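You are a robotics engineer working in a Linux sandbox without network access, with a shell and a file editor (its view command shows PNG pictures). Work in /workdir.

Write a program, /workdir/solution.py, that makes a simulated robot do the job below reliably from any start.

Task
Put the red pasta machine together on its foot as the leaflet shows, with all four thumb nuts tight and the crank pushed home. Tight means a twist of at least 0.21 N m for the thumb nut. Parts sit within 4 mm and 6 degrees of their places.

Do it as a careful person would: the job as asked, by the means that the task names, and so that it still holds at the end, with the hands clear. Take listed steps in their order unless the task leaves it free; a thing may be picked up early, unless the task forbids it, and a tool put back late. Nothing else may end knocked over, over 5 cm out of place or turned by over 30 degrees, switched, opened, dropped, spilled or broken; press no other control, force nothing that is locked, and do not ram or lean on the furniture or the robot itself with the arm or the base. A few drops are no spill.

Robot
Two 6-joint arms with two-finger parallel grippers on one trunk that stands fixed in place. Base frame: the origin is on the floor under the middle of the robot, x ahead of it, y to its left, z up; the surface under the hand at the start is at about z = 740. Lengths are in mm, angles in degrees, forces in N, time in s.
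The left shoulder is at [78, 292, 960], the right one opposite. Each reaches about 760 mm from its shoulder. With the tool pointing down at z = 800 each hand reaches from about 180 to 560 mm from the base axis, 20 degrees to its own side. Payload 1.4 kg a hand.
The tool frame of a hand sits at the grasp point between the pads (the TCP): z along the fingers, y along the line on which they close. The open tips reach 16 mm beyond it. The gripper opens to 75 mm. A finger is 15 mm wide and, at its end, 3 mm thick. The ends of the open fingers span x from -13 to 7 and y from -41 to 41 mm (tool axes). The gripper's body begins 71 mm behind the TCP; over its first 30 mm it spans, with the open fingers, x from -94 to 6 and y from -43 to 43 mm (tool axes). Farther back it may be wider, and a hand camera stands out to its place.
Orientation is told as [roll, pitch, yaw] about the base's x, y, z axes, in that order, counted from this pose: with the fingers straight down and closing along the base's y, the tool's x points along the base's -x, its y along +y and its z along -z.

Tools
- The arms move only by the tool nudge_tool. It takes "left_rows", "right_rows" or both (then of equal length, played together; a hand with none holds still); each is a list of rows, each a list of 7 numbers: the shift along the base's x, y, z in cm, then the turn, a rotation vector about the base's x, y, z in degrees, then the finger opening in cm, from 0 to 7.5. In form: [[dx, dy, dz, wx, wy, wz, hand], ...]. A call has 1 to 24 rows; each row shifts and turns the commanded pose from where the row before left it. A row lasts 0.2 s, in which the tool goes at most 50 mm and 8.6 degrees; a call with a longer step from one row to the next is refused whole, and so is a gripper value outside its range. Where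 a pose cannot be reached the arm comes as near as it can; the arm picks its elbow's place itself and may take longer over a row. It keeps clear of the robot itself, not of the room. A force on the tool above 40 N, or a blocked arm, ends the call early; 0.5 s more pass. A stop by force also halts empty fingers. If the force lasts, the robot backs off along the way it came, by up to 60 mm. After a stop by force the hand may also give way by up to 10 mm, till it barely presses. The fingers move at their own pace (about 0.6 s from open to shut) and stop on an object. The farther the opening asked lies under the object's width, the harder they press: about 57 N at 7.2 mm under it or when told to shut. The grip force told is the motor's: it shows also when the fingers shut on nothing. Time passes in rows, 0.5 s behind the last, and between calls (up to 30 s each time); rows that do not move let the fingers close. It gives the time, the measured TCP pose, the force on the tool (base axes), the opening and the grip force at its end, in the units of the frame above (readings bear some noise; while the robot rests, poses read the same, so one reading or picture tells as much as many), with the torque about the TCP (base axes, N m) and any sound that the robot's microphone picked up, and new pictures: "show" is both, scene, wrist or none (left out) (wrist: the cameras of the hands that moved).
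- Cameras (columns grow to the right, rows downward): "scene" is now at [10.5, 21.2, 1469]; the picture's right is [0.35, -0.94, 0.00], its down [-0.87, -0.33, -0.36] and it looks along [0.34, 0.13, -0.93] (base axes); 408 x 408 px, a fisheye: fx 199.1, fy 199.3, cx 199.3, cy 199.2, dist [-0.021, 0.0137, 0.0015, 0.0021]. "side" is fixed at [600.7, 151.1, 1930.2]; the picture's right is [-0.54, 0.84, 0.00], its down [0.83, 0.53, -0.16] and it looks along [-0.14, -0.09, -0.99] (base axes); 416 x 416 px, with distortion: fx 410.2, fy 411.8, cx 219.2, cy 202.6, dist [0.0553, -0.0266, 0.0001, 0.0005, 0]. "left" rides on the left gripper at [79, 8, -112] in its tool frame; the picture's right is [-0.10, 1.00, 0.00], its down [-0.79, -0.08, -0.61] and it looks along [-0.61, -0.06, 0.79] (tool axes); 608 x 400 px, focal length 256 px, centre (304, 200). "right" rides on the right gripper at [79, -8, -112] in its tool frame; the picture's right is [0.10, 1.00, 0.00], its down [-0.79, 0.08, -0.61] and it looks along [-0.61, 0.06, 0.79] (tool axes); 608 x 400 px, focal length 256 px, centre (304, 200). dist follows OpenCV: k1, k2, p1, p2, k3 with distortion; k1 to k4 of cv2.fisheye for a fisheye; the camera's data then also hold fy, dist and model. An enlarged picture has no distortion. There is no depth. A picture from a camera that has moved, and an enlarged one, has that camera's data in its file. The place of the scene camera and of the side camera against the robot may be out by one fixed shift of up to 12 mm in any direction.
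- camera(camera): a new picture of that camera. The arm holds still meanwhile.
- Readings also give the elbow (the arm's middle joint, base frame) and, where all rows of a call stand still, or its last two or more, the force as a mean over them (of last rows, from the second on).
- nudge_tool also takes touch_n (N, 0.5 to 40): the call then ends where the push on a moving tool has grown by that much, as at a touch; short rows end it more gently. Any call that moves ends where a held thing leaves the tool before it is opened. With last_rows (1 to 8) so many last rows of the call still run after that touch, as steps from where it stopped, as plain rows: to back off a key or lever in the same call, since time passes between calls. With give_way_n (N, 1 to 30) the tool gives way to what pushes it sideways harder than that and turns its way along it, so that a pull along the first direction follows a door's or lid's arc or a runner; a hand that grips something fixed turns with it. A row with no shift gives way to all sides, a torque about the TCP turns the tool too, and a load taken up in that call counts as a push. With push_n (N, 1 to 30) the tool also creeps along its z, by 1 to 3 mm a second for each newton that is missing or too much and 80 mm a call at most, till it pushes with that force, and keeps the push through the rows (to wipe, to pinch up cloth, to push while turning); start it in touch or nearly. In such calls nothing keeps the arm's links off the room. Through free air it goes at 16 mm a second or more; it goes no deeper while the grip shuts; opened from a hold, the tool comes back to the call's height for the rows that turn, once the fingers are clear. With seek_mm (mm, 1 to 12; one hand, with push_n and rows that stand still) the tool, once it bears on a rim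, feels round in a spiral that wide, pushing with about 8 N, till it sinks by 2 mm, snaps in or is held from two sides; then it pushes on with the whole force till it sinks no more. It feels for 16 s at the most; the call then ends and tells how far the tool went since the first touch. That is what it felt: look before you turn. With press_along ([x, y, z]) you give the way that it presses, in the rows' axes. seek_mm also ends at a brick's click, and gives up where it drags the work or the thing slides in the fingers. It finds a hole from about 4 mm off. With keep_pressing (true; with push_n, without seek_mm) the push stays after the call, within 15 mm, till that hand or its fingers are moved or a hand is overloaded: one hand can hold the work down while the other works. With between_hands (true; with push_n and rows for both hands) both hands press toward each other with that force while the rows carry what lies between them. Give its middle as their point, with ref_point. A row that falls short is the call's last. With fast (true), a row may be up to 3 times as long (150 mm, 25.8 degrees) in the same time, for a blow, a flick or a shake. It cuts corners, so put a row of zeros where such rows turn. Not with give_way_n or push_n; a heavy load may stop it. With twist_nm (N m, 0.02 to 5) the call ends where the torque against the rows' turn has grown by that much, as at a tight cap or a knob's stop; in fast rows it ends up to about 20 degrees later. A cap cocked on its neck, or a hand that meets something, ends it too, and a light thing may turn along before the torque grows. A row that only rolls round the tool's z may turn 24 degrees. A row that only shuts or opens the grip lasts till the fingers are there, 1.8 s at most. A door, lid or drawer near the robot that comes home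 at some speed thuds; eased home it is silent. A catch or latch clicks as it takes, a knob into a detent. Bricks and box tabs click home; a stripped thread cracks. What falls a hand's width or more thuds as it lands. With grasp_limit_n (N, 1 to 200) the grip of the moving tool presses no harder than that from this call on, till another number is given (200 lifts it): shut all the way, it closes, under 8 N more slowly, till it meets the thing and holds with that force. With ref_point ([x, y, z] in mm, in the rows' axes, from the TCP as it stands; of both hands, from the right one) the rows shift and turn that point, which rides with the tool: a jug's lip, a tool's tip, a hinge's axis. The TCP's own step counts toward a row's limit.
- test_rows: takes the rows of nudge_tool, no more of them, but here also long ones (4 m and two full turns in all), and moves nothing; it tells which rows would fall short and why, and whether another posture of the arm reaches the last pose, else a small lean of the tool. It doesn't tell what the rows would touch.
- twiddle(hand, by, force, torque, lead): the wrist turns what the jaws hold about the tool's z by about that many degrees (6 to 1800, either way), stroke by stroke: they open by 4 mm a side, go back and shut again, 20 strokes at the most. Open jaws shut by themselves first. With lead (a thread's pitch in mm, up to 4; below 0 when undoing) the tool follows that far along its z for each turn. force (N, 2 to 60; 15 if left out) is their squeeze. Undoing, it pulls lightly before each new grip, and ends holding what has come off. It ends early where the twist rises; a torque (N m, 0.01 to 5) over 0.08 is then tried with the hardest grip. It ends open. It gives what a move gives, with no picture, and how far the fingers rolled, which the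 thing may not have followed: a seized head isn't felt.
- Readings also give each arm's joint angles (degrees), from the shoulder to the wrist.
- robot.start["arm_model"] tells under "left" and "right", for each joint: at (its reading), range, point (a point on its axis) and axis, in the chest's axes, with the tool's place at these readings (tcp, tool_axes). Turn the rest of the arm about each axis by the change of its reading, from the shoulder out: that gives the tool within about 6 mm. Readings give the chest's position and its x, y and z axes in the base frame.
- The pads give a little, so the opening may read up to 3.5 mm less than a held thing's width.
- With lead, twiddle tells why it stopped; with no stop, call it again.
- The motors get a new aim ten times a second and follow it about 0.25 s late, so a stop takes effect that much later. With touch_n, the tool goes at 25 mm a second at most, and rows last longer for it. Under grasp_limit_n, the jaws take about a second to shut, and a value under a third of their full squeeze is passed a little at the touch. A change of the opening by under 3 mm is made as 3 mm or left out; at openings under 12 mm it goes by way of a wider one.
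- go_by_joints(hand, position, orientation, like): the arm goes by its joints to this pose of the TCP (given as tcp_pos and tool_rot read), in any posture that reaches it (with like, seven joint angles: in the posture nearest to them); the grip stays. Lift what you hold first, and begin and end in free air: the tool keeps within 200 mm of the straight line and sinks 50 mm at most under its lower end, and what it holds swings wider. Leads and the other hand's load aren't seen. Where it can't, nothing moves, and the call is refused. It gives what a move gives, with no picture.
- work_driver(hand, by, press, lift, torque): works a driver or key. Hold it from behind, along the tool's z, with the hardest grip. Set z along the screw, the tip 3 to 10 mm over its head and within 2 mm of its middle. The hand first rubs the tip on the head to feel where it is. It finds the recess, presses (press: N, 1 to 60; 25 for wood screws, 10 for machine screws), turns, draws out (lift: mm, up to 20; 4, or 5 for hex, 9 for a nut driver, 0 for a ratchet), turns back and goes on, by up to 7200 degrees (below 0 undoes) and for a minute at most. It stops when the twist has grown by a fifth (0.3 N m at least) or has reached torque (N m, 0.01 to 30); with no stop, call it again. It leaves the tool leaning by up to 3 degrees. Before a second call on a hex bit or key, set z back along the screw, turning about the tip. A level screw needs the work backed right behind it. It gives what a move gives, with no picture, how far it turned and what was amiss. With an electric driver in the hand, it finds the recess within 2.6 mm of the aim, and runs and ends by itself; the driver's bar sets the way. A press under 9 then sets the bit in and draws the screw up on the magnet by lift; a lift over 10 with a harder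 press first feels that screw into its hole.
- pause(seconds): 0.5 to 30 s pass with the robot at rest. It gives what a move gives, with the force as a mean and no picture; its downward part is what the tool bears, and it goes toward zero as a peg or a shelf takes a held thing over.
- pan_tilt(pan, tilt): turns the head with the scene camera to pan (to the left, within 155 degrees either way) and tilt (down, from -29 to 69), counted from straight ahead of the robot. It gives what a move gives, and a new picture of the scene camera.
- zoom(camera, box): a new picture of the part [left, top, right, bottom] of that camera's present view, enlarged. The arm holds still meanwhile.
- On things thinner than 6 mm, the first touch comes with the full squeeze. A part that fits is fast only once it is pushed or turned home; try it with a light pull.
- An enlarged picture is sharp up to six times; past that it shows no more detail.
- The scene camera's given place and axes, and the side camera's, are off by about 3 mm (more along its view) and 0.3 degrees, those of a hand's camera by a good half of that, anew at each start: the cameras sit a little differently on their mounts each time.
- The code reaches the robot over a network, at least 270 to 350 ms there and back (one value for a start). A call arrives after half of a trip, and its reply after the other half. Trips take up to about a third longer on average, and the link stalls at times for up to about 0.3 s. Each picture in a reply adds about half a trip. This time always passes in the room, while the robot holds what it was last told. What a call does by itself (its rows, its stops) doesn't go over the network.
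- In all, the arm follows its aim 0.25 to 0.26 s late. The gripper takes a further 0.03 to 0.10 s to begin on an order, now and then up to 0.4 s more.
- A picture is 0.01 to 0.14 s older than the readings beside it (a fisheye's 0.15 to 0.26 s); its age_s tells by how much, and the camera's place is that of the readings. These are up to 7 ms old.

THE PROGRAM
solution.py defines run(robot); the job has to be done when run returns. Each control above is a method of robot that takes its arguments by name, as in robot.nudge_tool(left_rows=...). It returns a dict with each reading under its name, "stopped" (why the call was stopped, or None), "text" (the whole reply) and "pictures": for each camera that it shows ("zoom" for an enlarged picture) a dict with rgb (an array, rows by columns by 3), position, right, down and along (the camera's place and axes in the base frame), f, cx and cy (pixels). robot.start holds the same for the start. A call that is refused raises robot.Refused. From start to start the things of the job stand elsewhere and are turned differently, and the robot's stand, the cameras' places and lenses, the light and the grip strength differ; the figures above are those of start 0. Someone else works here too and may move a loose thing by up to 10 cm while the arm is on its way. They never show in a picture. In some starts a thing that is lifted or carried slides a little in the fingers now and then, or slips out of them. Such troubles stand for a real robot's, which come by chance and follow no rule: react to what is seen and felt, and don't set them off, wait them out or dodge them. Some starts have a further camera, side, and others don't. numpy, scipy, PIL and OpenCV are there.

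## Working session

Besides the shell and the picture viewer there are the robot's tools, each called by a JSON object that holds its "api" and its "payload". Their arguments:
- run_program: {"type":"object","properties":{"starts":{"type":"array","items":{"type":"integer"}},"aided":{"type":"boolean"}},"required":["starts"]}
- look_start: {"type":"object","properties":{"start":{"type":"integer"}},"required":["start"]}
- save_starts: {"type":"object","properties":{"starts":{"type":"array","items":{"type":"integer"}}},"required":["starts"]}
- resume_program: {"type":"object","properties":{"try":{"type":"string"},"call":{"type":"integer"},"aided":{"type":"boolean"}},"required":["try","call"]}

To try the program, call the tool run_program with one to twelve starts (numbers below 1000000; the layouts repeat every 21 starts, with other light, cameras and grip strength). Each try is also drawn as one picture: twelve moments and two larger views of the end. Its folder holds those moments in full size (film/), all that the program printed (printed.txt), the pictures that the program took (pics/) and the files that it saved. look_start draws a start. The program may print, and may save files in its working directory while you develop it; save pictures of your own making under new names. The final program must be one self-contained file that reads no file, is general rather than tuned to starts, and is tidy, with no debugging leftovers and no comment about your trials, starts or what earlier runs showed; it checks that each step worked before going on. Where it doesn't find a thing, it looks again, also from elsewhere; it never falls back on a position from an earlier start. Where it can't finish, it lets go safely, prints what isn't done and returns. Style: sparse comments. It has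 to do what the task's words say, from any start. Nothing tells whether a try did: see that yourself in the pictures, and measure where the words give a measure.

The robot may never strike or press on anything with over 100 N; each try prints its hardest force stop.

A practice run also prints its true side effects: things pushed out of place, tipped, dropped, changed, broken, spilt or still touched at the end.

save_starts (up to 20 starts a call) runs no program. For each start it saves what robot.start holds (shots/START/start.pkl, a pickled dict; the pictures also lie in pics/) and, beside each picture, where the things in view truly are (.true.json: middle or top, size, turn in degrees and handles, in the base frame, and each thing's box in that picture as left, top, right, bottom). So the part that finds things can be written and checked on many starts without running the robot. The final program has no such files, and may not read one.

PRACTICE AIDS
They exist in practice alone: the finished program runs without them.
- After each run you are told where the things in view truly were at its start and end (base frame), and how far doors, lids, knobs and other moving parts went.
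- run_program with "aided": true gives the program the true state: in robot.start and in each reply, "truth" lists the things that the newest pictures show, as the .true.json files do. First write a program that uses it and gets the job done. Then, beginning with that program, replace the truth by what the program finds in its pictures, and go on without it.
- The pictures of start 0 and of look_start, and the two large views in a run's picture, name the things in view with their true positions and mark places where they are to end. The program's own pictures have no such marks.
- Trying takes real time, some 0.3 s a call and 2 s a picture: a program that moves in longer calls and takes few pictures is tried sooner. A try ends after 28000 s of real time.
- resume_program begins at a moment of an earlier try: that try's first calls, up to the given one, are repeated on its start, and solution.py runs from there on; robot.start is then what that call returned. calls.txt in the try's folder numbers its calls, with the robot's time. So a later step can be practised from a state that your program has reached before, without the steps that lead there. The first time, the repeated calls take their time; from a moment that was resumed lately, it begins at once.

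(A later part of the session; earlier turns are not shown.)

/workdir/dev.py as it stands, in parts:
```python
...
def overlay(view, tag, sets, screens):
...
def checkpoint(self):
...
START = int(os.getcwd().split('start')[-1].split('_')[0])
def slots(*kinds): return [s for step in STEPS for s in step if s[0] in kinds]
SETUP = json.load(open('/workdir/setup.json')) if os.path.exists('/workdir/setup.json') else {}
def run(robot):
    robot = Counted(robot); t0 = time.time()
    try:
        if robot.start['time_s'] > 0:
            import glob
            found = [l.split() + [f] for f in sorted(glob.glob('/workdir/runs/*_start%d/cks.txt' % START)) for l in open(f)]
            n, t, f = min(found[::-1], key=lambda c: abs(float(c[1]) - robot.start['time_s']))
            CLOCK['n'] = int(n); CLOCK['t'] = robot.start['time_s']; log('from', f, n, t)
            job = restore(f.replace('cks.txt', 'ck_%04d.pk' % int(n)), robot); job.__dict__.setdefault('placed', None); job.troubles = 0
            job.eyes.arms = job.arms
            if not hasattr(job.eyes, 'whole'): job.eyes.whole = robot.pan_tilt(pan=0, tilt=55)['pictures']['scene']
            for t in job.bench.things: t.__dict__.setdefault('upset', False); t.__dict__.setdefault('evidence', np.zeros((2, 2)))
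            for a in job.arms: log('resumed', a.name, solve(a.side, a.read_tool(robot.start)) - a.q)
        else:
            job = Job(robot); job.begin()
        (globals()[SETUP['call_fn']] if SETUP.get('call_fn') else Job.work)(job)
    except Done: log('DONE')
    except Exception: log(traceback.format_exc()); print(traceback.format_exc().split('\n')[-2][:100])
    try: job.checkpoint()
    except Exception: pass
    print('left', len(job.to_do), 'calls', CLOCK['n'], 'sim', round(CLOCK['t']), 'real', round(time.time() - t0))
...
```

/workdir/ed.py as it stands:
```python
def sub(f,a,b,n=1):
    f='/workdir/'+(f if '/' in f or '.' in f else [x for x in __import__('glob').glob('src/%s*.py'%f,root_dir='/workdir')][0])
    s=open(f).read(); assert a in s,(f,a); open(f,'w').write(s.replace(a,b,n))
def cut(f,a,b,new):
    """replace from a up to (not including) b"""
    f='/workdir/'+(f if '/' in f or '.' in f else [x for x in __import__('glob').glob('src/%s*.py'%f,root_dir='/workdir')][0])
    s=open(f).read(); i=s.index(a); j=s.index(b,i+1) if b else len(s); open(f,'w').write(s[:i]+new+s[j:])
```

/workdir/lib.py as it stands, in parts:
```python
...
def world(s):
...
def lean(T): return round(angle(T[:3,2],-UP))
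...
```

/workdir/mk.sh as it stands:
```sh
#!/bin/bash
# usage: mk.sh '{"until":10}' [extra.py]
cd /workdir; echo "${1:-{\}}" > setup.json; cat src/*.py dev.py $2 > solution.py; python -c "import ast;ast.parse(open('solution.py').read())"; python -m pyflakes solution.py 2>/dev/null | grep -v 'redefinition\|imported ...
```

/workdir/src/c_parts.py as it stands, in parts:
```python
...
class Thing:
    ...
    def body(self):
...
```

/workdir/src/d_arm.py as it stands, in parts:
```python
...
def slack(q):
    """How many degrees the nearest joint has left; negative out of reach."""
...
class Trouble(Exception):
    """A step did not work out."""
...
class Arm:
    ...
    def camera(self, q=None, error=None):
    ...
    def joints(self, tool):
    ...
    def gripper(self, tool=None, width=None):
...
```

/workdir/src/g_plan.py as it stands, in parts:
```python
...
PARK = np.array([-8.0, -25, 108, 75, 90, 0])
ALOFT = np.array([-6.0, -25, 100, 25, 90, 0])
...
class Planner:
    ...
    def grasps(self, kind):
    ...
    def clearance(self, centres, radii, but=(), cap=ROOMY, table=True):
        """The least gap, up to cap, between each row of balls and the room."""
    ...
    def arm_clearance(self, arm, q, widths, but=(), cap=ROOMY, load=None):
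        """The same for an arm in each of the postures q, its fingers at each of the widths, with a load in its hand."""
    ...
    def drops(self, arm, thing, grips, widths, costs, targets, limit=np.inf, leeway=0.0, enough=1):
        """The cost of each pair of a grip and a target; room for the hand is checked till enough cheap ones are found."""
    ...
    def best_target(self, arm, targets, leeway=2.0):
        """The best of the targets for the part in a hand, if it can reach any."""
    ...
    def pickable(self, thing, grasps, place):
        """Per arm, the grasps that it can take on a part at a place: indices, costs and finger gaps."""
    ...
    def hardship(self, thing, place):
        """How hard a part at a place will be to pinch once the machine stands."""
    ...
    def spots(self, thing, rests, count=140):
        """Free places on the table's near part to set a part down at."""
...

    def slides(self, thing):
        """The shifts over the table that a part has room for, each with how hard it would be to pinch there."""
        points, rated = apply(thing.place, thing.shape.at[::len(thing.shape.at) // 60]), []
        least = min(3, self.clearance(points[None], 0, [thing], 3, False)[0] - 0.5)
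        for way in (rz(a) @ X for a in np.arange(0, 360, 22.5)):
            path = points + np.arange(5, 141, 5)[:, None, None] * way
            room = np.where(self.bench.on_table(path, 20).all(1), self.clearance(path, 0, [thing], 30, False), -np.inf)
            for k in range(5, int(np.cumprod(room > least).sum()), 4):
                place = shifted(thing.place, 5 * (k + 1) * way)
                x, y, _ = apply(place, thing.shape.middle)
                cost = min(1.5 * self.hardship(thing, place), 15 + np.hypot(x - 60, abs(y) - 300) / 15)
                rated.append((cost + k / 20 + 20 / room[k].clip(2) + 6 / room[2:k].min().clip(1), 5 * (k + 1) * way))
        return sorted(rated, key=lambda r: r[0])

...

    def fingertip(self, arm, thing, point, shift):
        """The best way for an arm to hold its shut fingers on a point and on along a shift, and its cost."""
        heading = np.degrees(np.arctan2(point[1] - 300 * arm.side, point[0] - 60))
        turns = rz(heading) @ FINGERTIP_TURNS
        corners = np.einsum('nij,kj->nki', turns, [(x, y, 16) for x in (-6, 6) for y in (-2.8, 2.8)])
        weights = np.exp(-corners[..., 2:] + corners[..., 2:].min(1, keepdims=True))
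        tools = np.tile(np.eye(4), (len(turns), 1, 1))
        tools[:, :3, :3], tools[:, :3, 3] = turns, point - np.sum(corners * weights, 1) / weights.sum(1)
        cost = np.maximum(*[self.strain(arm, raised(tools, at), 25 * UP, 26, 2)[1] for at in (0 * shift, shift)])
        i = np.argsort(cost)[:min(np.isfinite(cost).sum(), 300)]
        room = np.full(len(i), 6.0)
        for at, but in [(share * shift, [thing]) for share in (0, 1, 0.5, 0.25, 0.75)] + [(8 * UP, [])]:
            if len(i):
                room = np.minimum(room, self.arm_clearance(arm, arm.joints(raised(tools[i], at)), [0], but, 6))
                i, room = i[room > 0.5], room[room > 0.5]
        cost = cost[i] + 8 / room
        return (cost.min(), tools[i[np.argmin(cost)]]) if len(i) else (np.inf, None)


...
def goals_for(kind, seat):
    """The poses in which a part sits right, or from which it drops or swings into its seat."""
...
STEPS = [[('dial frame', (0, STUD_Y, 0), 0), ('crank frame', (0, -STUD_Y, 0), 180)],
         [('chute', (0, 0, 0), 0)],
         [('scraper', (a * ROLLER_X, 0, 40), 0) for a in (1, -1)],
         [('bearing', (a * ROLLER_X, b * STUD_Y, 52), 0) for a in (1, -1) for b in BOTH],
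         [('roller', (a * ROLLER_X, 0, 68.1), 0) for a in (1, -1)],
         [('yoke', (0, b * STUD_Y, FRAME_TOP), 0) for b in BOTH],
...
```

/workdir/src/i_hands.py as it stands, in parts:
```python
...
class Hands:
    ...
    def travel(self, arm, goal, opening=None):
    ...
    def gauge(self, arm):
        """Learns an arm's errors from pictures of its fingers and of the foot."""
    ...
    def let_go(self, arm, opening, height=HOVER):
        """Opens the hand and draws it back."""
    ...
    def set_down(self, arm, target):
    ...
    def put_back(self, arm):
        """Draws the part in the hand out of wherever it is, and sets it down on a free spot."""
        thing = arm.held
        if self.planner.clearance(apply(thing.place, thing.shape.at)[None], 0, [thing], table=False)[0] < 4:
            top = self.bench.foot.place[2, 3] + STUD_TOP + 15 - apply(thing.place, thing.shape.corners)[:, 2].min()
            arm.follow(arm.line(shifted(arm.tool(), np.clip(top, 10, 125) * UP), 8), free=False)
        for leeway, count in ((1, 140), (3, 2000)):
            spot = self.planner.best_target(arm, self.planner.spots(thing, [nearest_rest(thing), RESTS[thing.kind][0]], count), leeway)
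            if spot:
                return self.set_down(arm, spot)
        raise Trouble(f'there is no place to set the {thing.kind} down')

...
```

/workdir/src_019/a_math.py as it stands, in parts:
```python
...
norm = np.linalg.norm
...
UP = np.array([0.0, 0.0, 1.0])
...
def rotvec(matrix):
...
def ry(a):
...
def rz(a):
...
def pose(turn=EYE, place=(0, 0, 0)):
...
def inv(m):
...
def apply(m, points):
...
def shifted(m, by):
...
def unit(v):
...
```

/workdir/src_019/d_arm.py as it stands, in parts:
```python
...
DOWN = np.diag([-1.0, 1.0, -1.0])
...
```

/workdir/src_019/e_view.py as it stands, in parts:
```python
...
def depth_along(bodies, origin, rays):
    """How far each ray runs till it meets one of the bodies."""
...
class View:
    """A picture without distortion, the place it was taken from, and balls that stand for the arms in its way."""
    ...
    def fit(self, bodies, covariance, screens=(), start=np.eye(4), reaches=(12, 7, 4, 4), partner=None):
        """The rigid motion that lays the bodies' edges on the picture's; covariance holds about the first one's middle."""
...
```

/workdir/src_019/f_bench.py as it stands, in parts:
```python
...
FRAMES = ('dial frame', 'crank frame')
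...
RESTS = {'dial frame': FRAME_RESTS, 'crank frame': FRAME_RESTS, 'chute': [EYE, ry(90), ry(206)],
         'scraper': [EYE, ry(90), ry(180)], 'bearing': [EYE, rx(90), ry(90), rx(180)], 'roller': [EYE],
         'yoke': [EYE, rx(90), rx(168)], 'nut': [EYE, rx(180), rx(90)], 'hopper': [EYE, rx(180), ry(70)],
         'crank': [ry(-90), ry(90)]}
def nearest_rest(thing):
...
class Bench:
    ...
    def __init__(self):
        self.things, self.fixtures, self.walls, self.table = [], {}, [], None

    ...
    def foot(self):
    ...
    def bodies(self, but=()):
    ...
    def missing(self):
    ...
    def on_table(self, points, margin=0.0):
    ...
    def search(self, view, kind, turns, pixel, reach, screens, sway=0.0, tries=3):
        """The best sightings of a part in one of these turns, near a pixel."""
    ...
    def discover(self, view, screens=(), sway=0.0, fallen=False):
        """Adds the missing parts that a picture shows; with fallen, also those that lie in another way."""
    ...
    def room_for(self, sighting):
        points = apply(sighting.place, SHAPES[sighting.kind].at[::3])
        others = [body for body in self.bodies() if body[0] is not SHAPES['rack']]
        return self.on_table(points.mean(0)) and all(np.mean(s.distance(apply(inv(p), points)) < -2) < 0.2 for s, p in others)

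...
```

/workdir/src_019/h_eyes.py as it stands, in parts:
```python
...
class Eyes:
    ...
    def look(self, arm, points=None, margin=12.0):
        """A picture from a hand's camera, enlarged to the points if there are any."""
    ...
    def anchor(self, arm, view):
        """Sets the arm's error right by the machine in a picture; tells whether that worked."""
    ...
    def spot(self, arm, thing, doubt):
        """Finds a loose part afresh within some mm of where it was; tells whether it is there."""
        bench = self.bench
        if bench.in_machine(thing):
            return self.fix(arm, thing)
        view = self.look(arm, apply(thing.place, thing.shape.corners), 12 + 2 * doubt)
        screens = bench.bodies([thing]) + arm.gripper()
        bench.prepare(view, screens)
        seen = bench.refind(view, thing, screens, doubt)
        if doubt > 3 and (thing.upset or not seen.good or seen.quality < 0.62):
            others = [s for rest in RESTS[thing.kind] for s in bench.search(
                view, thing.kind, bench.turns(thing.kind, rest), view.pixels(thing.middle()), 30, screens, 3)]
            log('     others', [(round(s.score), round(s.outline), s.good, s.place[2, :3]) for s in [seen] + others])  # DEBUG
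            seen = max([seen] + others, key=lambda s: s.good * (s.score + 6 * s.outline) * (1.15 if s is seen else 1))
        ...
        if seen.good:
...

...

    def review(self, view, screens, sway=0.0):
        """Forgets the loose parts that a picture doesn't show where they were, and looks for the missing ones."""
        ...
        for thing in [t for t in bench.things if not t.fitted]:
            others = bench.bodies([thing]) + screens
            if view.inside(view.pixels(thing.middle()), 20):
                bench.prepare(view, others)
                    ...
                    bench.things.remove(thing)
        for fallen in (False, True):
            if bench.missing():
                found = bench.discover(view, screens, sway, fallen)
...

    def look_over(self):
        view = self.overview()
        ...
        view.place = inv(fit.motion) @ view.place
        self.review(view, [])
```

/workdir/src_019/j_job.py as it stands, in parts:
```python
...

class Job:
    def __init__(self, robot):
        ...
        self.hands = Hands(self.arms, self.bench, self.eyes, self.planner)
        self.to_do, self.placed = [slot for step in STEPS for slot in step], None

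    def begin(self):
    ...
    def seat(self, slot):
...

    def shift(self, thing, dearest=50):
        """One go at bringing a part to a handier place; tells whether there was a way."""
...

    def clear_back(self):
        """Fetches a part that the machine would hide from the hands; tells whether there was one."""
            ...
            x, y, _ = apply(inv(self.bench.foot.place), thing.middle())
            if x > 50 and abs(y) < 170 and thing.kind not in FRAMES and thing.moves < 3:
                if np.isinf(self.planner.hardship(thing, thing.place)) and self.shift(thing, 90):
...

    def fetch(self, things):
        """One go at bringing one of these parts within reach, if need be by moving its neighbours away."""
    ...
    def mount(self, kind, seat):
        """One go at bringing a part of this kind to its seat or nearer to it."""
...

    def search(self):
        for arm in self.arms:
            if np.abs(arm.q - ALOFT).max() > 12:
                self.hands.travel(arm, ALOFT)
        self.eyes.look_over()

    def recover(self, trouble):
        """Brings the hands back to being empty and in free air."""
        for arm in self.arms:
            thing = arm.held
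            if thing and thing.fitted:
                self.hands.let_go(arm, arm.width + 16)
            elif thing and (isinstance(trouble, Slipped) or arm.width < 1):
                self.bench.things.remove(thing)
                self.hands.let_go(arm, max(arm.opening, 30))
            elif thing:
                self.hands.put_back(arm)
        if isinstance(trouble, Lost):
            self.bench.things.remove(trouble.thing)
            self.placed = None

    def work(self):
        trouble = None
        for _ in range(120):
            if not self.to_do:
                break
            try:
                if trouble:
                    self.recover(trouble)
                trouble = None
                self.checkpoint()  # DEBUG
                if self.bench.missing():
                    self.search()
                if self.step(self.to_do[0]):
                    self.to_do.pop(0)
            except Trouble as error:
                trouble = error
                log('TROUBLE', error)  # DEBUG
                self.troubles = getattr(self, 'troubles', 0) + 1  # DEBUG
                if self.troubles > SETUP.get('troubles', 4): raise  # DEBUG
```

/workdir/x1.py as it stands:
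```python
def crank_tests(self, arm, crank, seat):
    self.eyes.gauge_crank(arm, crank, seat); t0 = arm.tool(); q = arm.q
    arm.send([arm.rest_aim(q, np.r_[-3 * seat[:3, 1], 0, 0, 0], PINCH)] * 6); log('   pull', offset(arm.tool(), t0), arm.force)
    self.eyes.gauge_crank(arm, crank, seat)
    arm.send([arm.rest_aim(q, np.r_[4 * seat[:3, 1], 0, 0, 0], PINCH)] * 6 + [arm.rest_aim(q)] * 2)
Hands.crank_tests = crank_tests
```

View /workdir/v/a.png

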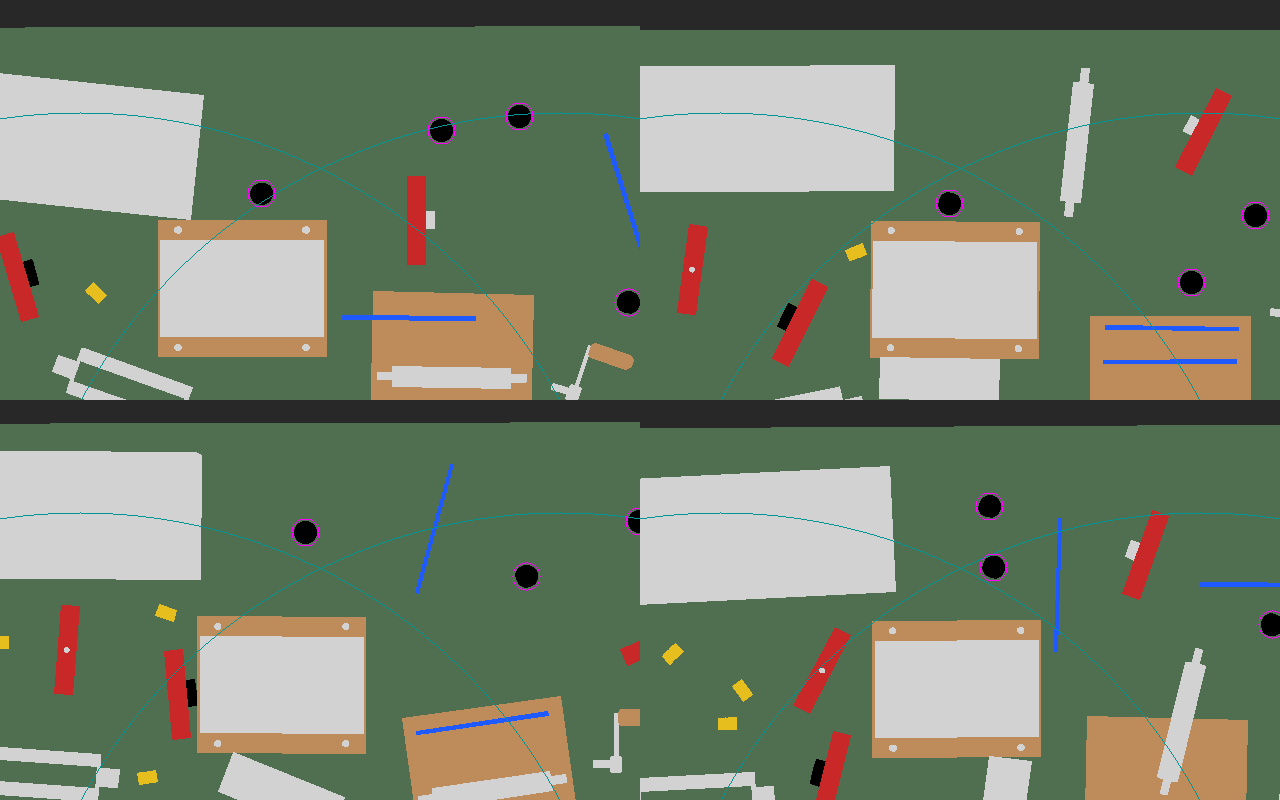

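```bash
cd /workdir && cat > e.py <<'EOF'
from ed import *
cut('g',"    def slides(","    def fingertip(",'''    def slide_room(self, thing, shifts):
        points = apply(thing.place, thing.shape.at[::len(thing.shape.at) // 60]) + shifts[:, None]
        return np.where(self.bench.on_table(points, 20).all(1), self.clearance(points, 0, [thing], 40, False), -np.inf)

    def slides(self, thing):
        """Ways over the table to where a part is easier to pinch, best first: a cost and the shifts along each."""
        shifts = np.mgrid[-210:121:15, -270:271:15, :1].reshape(3, -1).T
        start, room = np.argmin(norm(shifts, axis=1)), self.slide_room(thing, shifts)
        free, toll, apart = room > min(4, room[start] - 0.5), 1 + 15 / room.clip(1), norm(shifts[:, None] - shifts, axis=2)
        far, before = dijkstra((apart < 22) * np.outer(free, free) * apart * (toll + toll[:, None]) / 60, indices=start,
                               return_predecessors=True)
        x, y, _ = (thing.middle() + shifts).T
        least, rated = far + 20 / room.clip(2) + (np.hypot(x - 60, np.abs(y) - 300) - 560).clip(0) / 12, []
        ends = [i for i in np.argsort(least) if np.isfinite(least[i]) and i != start and not (shifts[i] % 30).any()]
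        for end in ends[:120]:
            if sum(cost < least[end] + 8 for cost, _ in rated) > 2:
                break
            way = [end]
            while way[-1] != start:
                way.append(before[way[-1]])
            rated.append((least[end] + 1.5 * self.hardship(thing, shifted(thing.place, shifts[end])), shifts[way[::-1]]))
        return sorted((r for r in rated if np.isfinite(r[0])), key=lambda r: r[0])

    def drag(self, thing):
        """How to begin sliding a part to a better place: cost, arm, tool pose at the touch, and shift."""
        best, place = (np.inf, None, None, None), thing.place
        for cost, way in self.slides(thing)[:8]:
            touches, at = [], 0
            while at < len(way) - 1 and cost < best[0]:
                thing.place, options = shifted(place, way[at]), []
                for to in sorted({min(at + k, len(way) - 1) for k in (8, 5, 3, 2, 1)}, reverse=True):
                    if not options or min(o[0] for o in options) > 16:
                        options.append((*self.touch(thing, way[to] - way[at]), to))
                *touch, at = min(options, key=lambda o: o[0] - o[4])
                cost, touches = cost + 3 + touch[0], touches + [touch]
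            thing.place = place
            if cost < best[0]:
                best = (cost, *touches[0][1:])
        return best

    def touch(self, thing, shift):
        """How to slide a part straight along under the shut fingers."""
        shape, middle, way, best = thing.shape, thing.middle(), unit(shift), (np.inf, None, None, shift)
        room = self.slide_room(thing, np.linspace(0, 1, 15)[:, None] * shift)
        if room.min() < min(3, room[0] - 1):
            return best
        half = (shape.high - shape.low) / 2 * (np.abs(thing.place[2, :3]) < 0.7)
        sizes = [np.linspace(-h + 6, h - 6, 2 * int(min(h / 12, 2)) + 1) if h > 14 else [0] for h in half]
        tops, options = apply(thing.place, shape.middle + np.array(list(itertools.product(*sizes)))), []
        if thing.kind == 'nut':
            tops = [middle + 6 * rz(a) @ way for a in (180, 120, -120, 60, -60)]
        for top in tops:
            under = [depth_along([thing.body()], top + 100 * UP + a * way, -UP[None])[0] for a in (0, 1)]
            if np.isfinite(under).all():
                cost = norm(np.cross(top - middle, way)) / 6 + max(0, (middle - top) @ way - 6) / 8 + 12 * max(0, under[1] - under[0])
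                options.append((cost, top + (100 - under[0]) * UP))
        for (cost, point), arm in itertools.product(sorted(options, key=lambda o: o[0]), self.arms):
            if cost + 4 < best[0]:
                strain, tool = self.fingertip(arm, thing, point, shift)
                best = min(best, (cost + strain, arm, tool, shift), key=lambda b: b[0])
        return best

''')
sub('j',"thing.moves < 3","thing.moves < 7")
EOF
python e.py; export OMP_NUM_THREADS=1 OPENBLAS_NUM_THREADS=1; (timeout 550 python t_back.py 0 8 12 > s1.txt 2>&1 &  timeout 550 python t_back.py 7 16 10 > s2.txt 2>&1; wait); cat s1.txt s2.txt | cut -c1-150
```

```text
L 0
== drag nut left [637.63  73.   748.5 ] [ 15 -45   0] cost 35.8
   lean 40
== drag nut right [652.63  28.   748.5 ] [  0 -45   0] cost 24.5
   lean 54
== carry nut [652.63 -17.   748.5 ] 17.6262596084709 45 [0. 0. 0.]
  7s
L 8
== drag nut right [625.22  12.72 748.5 ] [ 15 -15   0] cost 41.6
   lean 40
== drag nut left [640.22  -2.28 748.5 ] [ 30 -30   0] cost 33.9
   lean 45
== drag nut right [670.22 -32.28 748.5 ] [  0 -60   0] cost 21.9
   lean 57
  13s
L 12
== drag nut left [714.59  18.08 748.5 ] [-30 -45   0] cost 32.7
   lean 51
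== drag nut right [684.59 -26.92 748.5 ] [-90 -90   0] cost 17.5
   lean 57
  3s
L 7
== carry scraper [ 648.99 -122.56  747.49] 16.252556500374858 27 [0. 0. 0.]
== drag nut right [671.09 -42.24 748.5 ] [ -60 -120    0] cost 18.0
   lean 45
== drag nut right [747.23 -37.27 748.5 ] [-30 -30   0] cost 30.9
   lean 62
== drag nut right [717.23 -67.27 748.5 ] [-60 -60   0] cost 20.5
   lean 57
  4s
L 16
== drag nut right [619.4  -41.61 748.5 ] [  0 -60   0] cost 19.0
   lean 40
  1s
L 10
== carry nut [ 690.73 -280.78  748.5 ] 10.340786848733492 36 [0. 0. 0.]
== drag chute right [ 674.39 -144.91  757.76] [  45 -120    0] cost 47.7
   lean 40
== drag chute right [ 719.39 -264.91  757.76] [  15 -120    0] cost 35.4
   lean 41
== drag chute right [ 734.39 -384.91  757.76] [-90 -30   0] cost 23.4
   lean 42
  5s
```

```bash
cd /workdir && python - <<'EOF'
from ed import *
sub('j',"def shift(self, thing, dearest=50)","def shift(self, thing, dearest=32)")
EOF
cat > t_fetch.py <<'EOF'
from lib import *
def pc(P,t): return min([v[1][0] for v in P.pickable(t,P.grasps(t.kind),t.place).values()],default=np.inf)
def log(*a): pass
for s in [int(a) for a in sys.argv[1:]] or range(21):
    b,P=world(s);out=[];job=Job.__new__(Job);job.bench,job.planner,job.arms=b,P,P.arms;job.to_do=[x for st in STEPS for x in st];t0=time.time();n=[0]
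    class H:
        def drag(s,t,arm,tool,shift): out.append('drag %s(%d,%d) %s lean %d by %d,%d'%(t.kind,*t.middle()[:2],arm.name[0],lean(tool),*shift[:2]));t.place=shifted(t.place,shift);n[0]+=1
    def carry(t,m,g):
        sl=rotvec(inv(m.grip)@m.tool);n[0]+=1
        if m.cost>21 or norm(sl)>1 or m.rough: out.append('%s%s(%d,%d) %s c%d %d>%d%s'%('' if m.target.final else '~',t.kind,*t.middle()[:2],m.arm.name[0],m.cost,lean(t.place@m.tool),lean(m.target.place@m.grip),' SLANT %d,%d'%(sl[0],sl[2]) if norm(sl)>1 else ''))
        t.place=m.target.place;t.moves+=1
        if m.target.final: t.place=m.target.seat;t.fitted=True;job.to_do.pop(0)
    job.hands,job.carry=H(),carry
    try:
        while job.clear_back(): pass
        while job.to_do and n[0]<60: job.mount(job.to_do[0][0],job.seat(job.to_do[0]))
    except Trouble as e: out.append('!!! %s'%e)
    print('L%d moves %d %.0fs:'%(s,n[0],time.time()-t0),'; '.join(out),flush=True)
EOF
export OMP_NUM_THREADS=1 OPENBLAS_NUM_THREADS=1; (timeout 570 python t_fetch.py 0 2 4 6 8 10 12 14 16 18 20 > s1.txt 2>&1 &  timeout 570 python t_fetch.py 1 3 5 7 9 11 13 15 17 19 > s2.txt 2>&1; wait); cat s1.txt s2.txt
```

```text
== drag nut left [637.63  73.   748.5 ] [ 15 -45   0] cost 35.8
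== drag nut right [652.63  28.   748.5 ] [  0 -45   0] cost 24.5
L0 moves 27 31s: drag nut(637,73) l lean 40 by 15,-45; drag nut(652,28) r lean 54 by 0,-45
== drag nut right [ 775.91 -307.61  748.5 ] [-120    0    0] cost 21.5
L2 moves 28 32s: ~crank frame(686,-537) r c36 45>45; ~scraper(485,-206) r c14 45>45; ~yoke(397,431) l c10 15>0 SLANT -14,0; drag nut(775,-307) r lean 57 by -120,0; ~crank(518,-571) r c13 9>9
L4 moves 24 15s: 
L6 moves 25 28s: ~scraper(693,-169) r c18 29>0 SLANT -29,0; ~yoke(491,490) l c10 15>0 SLANT -14,0
== drag nut right [625.22  12.72 748.5 ] [ 15 -15   0] cost 41.6
== drag nut left [640.22  -2.28 748.5 ] [ 30 -30   0] cost 33.9
== drag nut right [670.22 -32.28 748.5 ] [  0 -60   0] cost 21.9
== drag chute left [406.24  25.5  757.86] [-30 -30   0] cost 12.6
L8 moves 29 33s: drag nut(625,12) r lean 40 by 15,-15; drag nut(640,-2) l lean 45 by 30,-30; drag nut(670,-32) r lean 57 by 0,-60; drag chute(406,25) l lean 0 by -30,-30; ~scraper(469,-264) r c12 4>0
== drag chute right [ 674.39 -144.91  757.76] [  45 -120    0] cost 47.7
== drag chute right [ 719.39 -264.91  757.76] [-90 -30   0] cost 17.8
L10 moves 28 22s: drag chute(674,-144) r lean 40 by 45,-120; drag chute(719,-264) r lean 38 by -90,-30
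== drag nut left [714.59  18.08 748.5 ] [-30 -45   0] cost 32.7
== drag nut right [684.59 -26.92 748.5 ] [-90 -90   0] cost 17.5
L12 moves 27 18s: drag nut(714,18) l lean 51 by -30,-45; drag nut(684,-26) r lean 57 by -90,-90; ~dial frame(512,172) r c18 54>54
== drag nut right [ 769.91 -426.75  748.5 ] [-120    0    0] cost 22.5
L14 moves 24 13s: ~crank frame(693,-256) r c16 45>45; drag nut(769,-426) r lean 57 by -120,0
== drag nut right [619.4  -41.61 748.5 ] [  0 -60   0] cost 19.0
L16 moves 26 19s: drag nut(619,-41) r lean 40 by 0,-60; ~dial frame(664,43) l c15 41>36 SLANT 14,-19; ~crank frame(753,-101) r c23 48>18 SLANT 41,20; ~chute(399,97) l c15 9>9; ~yoke(536,558) l c10 18>9 SLANT -14,0
== drag scraper right [732.36   1.18 747.49] [-30   0   0] cost 71.2
== drag nut right [ 730.72 -496.65  748.49] [-120   60    0] cost 16.2
L18 moves 25 17s: drag scraper(732,1) r lean 66 by -30,0; ~scraper(702,1) r c37 43>9 SLANT -42,0; drag nut(730,-496) r lean 51 by -120,60
L20 moves 23 11s: ~crank frame(634,14) l c21 63>63
L1 moves 23 18s: 
== drag nut right [ 733.1  -496.52  748.49] [-120   60    0] cost 16.4
L3 moves 26 16s: ~bearing(715,469) l c17 36>18 SLANT 29,19; drag nut(733,-496) r lean 51 by -120,60
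== drag nut right [ 749.56 -383.32  748.5 ] [-120    0    0] cost 15.5
L5 moves 24 11s: ~scraper(742,-165) r c25 36>18 SLANT -29,20; ~dial frame(717,-43) r c22 49>36 SLANT -29,20; drag nut(749,-383) r lean 48 by -120,0
== drag nut right [671.09 -42.24 748.5 ] [ -60 -120    0] cost 18.0
== drag nut right [747.23 -37.27 748.5 ] [-30 -30   0] cost 30.9
== drag nut right [717.23 -67.27 748.5 ] [-60 -60   0] cost 20.5
L7 moves 28 24s: drag nut(671,-42) r lean 45 by -60,-120; drag nut(747,-37) r lean 62 by -30,-30; drag nut(717,-67) r lean 57 by -60,-60; ~scraper(649,-383) r c13 17>9 SLANT 14,0
== drag nut right [ 774.33 -364.32  748.5 ] [-120    0    0] cost 21.8
== drag nut right [ 756.68 -451.85  748.49] [-120    0    0] cost 21.5
L9 moves 24 12s: ~scraper(643,-154) r c20 19>9 SLANT -14,19; drag nut(774,-364) r lean 57 by -120,0; drag nut(756,-451) r lean 54 by -120,0
== drag nut right [ 747.87 -448.27  748.5 ] [-120   30    0] cost 16.7
L11 moves 23 13s: ~yoke(599,531) l c11 31>27 SLANT -14,0; drag nut(747,-448) r lean 51 by -120,30
L13 moves 23 14s: ~crank frame(701,-207) r c17 45>45
== drag nut right [ 729.02 -420.08  748.49] [-120    0    0] cost 14.2
L15 moves 26 24s: ~crank frame(742,-22) r c18 54>54 SLANT 0,-20; ~yoke(463,510) l c10 15>0 SLANT -14,0; drag nut(729,-420) r lean 44 by -120,0
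L17 moves 25 16s: ~scraper(692,-70) r c23 47>45 SLANT -29,-20; ~dial frame(721,5) r c23 45>45 SLANT 0,40
== drag nut right [ 774.3 -346.7  748.5] [-120    0    0] cost 21.6
L19 moves 25 19s: ~crank frame(572,-419) r c14 18>18; drag nut(774,-346) r lean 57 by -120,0
```

```bash
cd /workdir && grep -l . runs/01[1-9]*/log.txt | while read f; do echo "$f $(grep -c '  width' $f) picks; $(grep -c 'TROUBLE.*left the tool' $f) slips; $(grep -c 'TROUBLE.*gone' $f) gone"; done | awk '$2>0' | tail -40; cat > t.py <<'EOF'
from lib import *
for s in (1,4,13,20,0):
    b,P=world(s)
    for step in STEPS[:2]:
        for kind,at,yaw in step:
            th=next(t for t in b.things if t.kind==kind);th.place=b.foot.place@pose(rz(yaw),at);th.fitted=True
    th=next(t for t in b.things if t.kind=='scraper');G=P.grasps('scraper');z=np.flatnonzero(G.widths>10)
    for slot in STEPS[2]:
        goals=goals_for('scraper',b.foot.place@pose(rz(slot[2]),slot[1]))
        for arm in P.arms:
            c=P.drops(arm,th,G.tools[z],G.widths[z],G.costs[z]*0,goals,np.inf,2,10)
            q=arm.joints(goals[0].place@G.tools[z]);
            print(s,slot[1][0],arm.name,np.isfinite(c).sum(),c.min(),'reach',(slack(q)>2).sum(),len(z))
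EOF
export OMP_NUM_THREADS=1 OPENBLAS_NUM_THREADS=1; python t.py
```

```text
runs/012_start1/log.txt 2 picks; 0 slips; 0 gone
runs/012_start13/log.txt 1 picks; 0 slips; 0 gone
runs/012_start20/log.txt 1 picks; 0 slips; 0 gone
runs/012_start4/log.txt 1 picks; 0 slips; 0 gone
runs/013_start1/log.txt 6 picks; 0 slips; 0 gone
runs/013_start13/log.txt 1 picks; 0 slips; 0 gone
runs/013_start20/log.txt 1 picks; 0 slips; 0 gone
runs/013_start4/log.txt 2 picks; 0 slips; 0 gone
runs/014_start1/log.txt 7 picks; 1 slips; 0 gone
runs/014_start13/log.txt 2 picks; 0 slips; 0 gone
runs/014_start20/log.txt 6 picks; 0 slips; 0 gone
runs/014_start4/log.txt 2 picks; 0 slips; 0 gone
runs/015_start1/log.txt 10 picks; 0 slips; 0 gone
runs/015_start20/log.txt 3 picks; 0 slips; 0 gone
runs/015_start4/log.txt 3 picks; 0 slips; 5 gone
runs/015_start6/log.txt 3 picks; 0 slips; 0 gone
runs/016_start1/log.txt 7 picks; 0 slips; 1 gone
runs/016_start20/log.txt 6 picks; 1 slips; 0 gone
runs/016_start4/log.txt 6 picks; 0 slips; 1 gone
runs/016_start6/log.txt 3 picks; 0 slips; 0 gone
runs/018_start1/log.txt 12 picks; 1 slips; 6 gone
runs/018_start13/log.txt 1 picks; 0 slips; 0 gone
runs/018_start20/log.txt 15 picks; 0 slips; 1 gone
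runs/018_start4/log.txt 3 picks; 0 slips; 1 gone
runs/019_start20/log.txt 12 picks; 0 slips; 1 gone
1 13.5 left 46 19.649165253010334 reach 133 768
1 13.5 right 44 19.373827199434224 reach 136 768
1 -13.5 left 42 19.48480361388965 reach 85 768
1 -13.5 right 50 19.222530677311735 reach 91 768
4 13.5 left 36 19.982067188592577 reach 120 768
4 13.5 right 32 20.072289010709714 reach 112 768
4 -13.5 left 34 19.839158826564635 reach 79 768
4 -13.5 right 32 19.943671767961263 reach 78 768
13 13.5 left 0 inf reach 52 768
13 13.5 right 46 16.40950711988918 reach 264 768
13 -13.5 left 0 inf reach 44 768
13 -13.5 right 96 15.988016135311746 reach 228 768
20 13.5 left 10 22.307308345692075 reach 93 768
20 13.5 right 46 16.79688083920514 reach 229 768
20 -13.5 left 6 22.223419583333637 reach 57 768
20 -13.5 right 98 17.129431105885082 reach 175 768
0 13.5 left 0 inf reach 52 768
0 13.5 right 46 16.411169442935833 reach 259 768
0 -13.5 left 0 inf reach 44 768
0 -13.5 right 96 15.989043907642063 reach 227 768
```

```bash
cd /workdir && cat > e.py <<'EOF'
from ed import *
cut('j',"    def search(self):",None,'''    def search(self):
        """Looks for the missing parts from the head, then through the hands' cameras."""
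        for arm in self.arms:
            if np.abs(arm.q - ALOFT).max() > 12:
                self.hands.travel(arm, ALOFT)
        self.eyes.look_over()
        for arm, (at, yaw) in itertools.product(self.arms, LOOKOUTS):
            if self.bench.missing():
                self.hands.gauge(arm)
                self.hands.travel(arm, arm.joints(pose(rz(yaw * arm.side) @ ry(-15) @ DOWN, np.multiply(at, (1, arm.side, 1)))))
                self.eyes.look_round(arm)
        self.unfound = self.bench.missing()
        if self.unfound:
            self.bench.phantoms = []

    def empty_hands(self, trouble=None):
        for arm in self.arms:
            thing = arm.held
            if thing and thing.fitted:
                self.hands.let_go(arm, arm.width + 16)
            elif thing and (isinstance(trouble, Slipped) or arm.width < 1):
                self.bench.things.remove(thing)
                self.hands.let_go(arm, max(arm.opening, 30))
            elif thing:
                self.hands.put_back(arm)

    def recover(self, trouble):
        if isinstance(trouble, Lost):
            self.bench.things.remove(trouble.thing)
            self.bench.phantoms += [trouble.thing] * trouble.thing.upset
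            self.placed = None
        self.empty_hands(trouble)

    def work(self):
        trouble, setbacks = None, 0
        while self.to_do and setbacks < 14:
            try:
                if trouble:
                    self.recover(trouble)
                trouble, kind = None, self.to_do[0][0]
                self.checkpoint()  # DEBUG
                at_hand = self.placed or any(t.kind == kind and not t.fitted for t in self.bench.things)
                if self.bench.missing() != self.unfound or not at_hand:
                    self.search()
                setbacks += 0.5
                if self.step(self.to_do[0]):
                    self.to_do, setbacks = self.to_do[1:], 0
            except Exception as error:
                if isinstance(error, Done): raise  # DEBUG
                trouble, setbacks = error, setbacks + 1
                log('TROUBLE', error if isinstance(error, Trouble) else traceback.format_exc())  # DEBUG
                self.troubles = getattr(self, 'troubles', 0) + 1  # DEBUG
                if self.troubles > SETUP.get('troubles', 4): raise  # DEBUG
        if self.to_do:
            raise trouble or Trouble(f'no headway with the {self.to_do[0][0]}')

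    def finish(self):
        """Leaves the hands empty and clear."""
        for arm in self.arms:
            for action in (self.empty_hands, lambda: self.hands.travel(arm, PARK)):
                try:
                    action()
                except Exception as error:
                    print(f'The {arm.name} hand could not be cleared: {error}')


def run(robot):
    job = Job(robot)
    try:
        job.begin()
        job.work()
    except Exception as error:
        print(f'Stopped: {error}')
    job.finish()
    print('Not done: ' + ', '.join(kind for kind, _, _ in job.to_do) if job.to_do else 'The pasta machine is put together.')
''')
sub('j',"        self.to_do, self.placed = [slot for step in STEPS for slot in step], None","        self.to_do, self.placed, self.unfound = [slot for step in STEPS for slot in step], None, []")
sub('j',"class Job:",'''# Where a hand looks round from, and how it is turned there.
LOOKOUTS = [((540, 260, 1010), -55), ((330, 170, 1010), -45), ((400, 300, 1000), 10)]


class Job:''')
sub('f',"self.things, self.fixtures, self.walls, self.table = [], {}, [], None","self.things, self.phantoms, self.fixtures, self.walls, self.table = [], [], {}, [], None")
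sub('f',"        return self.on_table(points.mean(0)) and all(","""        if any(t.kind == sighting.kind and norm(t.middle() - sighting.fit.centre) < 12 for t in self.phantoms):
            return False
        return self.on_table(points.mean(0)) and all(""")
sub('h',"    def look_over(self):",'''    def look_round(self, arm):
        """Looks for the missing parts through a hand's camera, enlarging its picture piece by piece."""
        self.anchor(arm, self.look(arm))
        for corner in itertools.product((0, 0.275, 0.55), (0.1, 0.55)):
            box = np.r_[corner, np.add(corner, 0.45)] * np.tile(arm.lens.size, 2)
            view = View(self.robot.zoom(camera=arm.name, box=box.tolist())['pictures']['zoom'], arm.camera())
            self.find_missing(view, arm.gripper(), 4)

    def look_over(self):''')
cut('h',"    def review(","        bench = self.bench",'''    def find_missing(self, view, screens, sway=0.0):
        for fallen in (False, True):
            if self.bench.missing():
                found = self.bench.discover(view, screens, sway, fallen)
                for thing in found:
                    thing.upset = True
                log('   found', [(t.kind, t.middle(), t.place[2, :3]) for t in found], 'missing', self.bench.missing())  # DEBUG
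        overlay(view, 'review', [(self.bench.bodies(), (255, 255, 0))], screens)  # DEBUG

    def review(self, view):
        """Forgets the loose parts that a picture doesn't show where they were."""
''')
cut('h',"        for fallen in (False, True):\n            if bench.missing():","    def look_round","\n")
sub('h',"others = bench.bodies([thing]) + screens\n            if view.inside","others = bench.bodies([thing])\n            if view.inside")
sub('h',"        self.review(view, [])","        self.review(view)\n        self.find_missing(view, [])")
cut('i',"        for leeway, count in ((1, 140), (3, 2000)):","        raise Trouble(f'there is no place",'''        usual = [nearest_rest(thing), RESTS[thing.kind][0]]
        hanging = [ry(-lean) @ DOWN @ arm.in_hand[:3, :3] for lean in (0, 25)]
        for rests, count, leeway in ((usual, 140, 1), (usual, 2000, 3), (hanging, 2000, 3), (hanging, 2000, 12)):
            spot = self.planner.best_target(arm, self.planner.spots(thing, rests, count), leeway)
            if spot:
                thing.upset = rests is hanging
                return self.set_down(arm, spot)
''')
sub('dev.py',"job.__dict__.setdefault('placed', None);","job.__dict__.setdefault('placed', None); job.__dict__.setdefault('unfound', []); job.bench.__dict__.setdefault('phantoms', []); [a.__dict__.setdefault('calls', 99) for a in job.arms];")
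sub('dev.py',"        (globals()[SETUP['call_fn']] if SETUP.get('call_fn') else Job.work)(job)\n","        (globals()[SETUP['call_fn']] if SETUP.get('call_fn') else Job.work)(job)\n        job.finish(); log('FINISHED')\n")
EOF
python e.py; cat >> x1.py <<'EOF'
def short_job(job):
    L = START % 21; nuts = slots('nut')
    job.to_do = slots(*FRAMES) + {0: slots('crank', 'yoke')[::-1] + nuts[:1], 16: slots('crank') + slots('yoke', 'hopper'), 18: slots('crank') + slots('scraper'),
                 19: slots('crank') + slots('yoke')[1:] + nuts[1:2] + nuts[3:]}[L] + []
    order = job.to_do; job.to_do = order + [s for st in STEPS for s in st if s not in order]; SETUP['until'] = 18 - len(order)
    step = job.step
    def fetch_first(slot):
        hard = [t for t in job.bench.things if t.kind == slot[0] and not t.fitted and t.moves < 3 and slot[0] == 'nut' and not job.placed and np.isinf(job.planner.hardship(t, t.place))]
        if hard and job.fetch(hard[:1]): return False
        return Job.step(job, slot)
    Job.step0 = Job.step
    Job.step = lambda self, slot: (False if (lambda hard: hard and self.fetch(hard[:1]))([t for t in self.bench.things if t.kind == slot[0] == 'nut' and not t.fitted and t.moves < 3 and not self.placed and np.isinf(self.planner.hardship(t, t.place))]) else self.step0(slot))
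    job.work()
EOF
cat > t.py <<'EOF'
from lib import *
b,P=world(1)
for at,yaw in LOOKOUTS:
    for arm in P.arms:
        q=arm.joints(pose(rz(yaw * arm.side) @ ry(-15) @ DOWN, np.multiply(at, (1, arm.side, 1))));print(q,slack(q),P.arm_clearance(arm,q[None],[75],cap=100))
EOF
python t.py; ./mk.sh '{"secs":950,"troubles":7,"call_fn":"short_job"}' x1.py
```

```text
[  4.71    nan    nan    nan  78.52 -49.31] -99.0 [nan]
[  4.71    nan    nan    nan  78.52 -49.31] -99.0 [nan]
[ 25.68   2.29  94.64  68.87  85.09 -18.71] 18.125887838291476 [87.94]
[ 25.68   2.29  94.64  68.87  85.09 -18.71] 18.125887838291476 [87.94]
[ 0.02 10.81 87.43 66.98 92.58  9.68] 20.023607632229783 [86.58]
[ 0.02 10.81 87.43 66.98 92.58  9.68] 20.023607632229783 [86.58]
```

```bash
cd /workdir && sed -i 's/((540, 260, 1010), -55)/((520, 270, 910), -55)/' src/j_job.py && python t.py | head -2; ./mk.sh '{"secs":950,"troubles":7,"call_fn":"short_job"}' x1.py
```

```text
[  3.68  41.86  62.26  66.37  78.34 -50.35] 20.63175536689502 [69.45]
[  3.68  41.86  62.26  66.37  78.34 -50.35] 20.63175536689502 [69.45]
```

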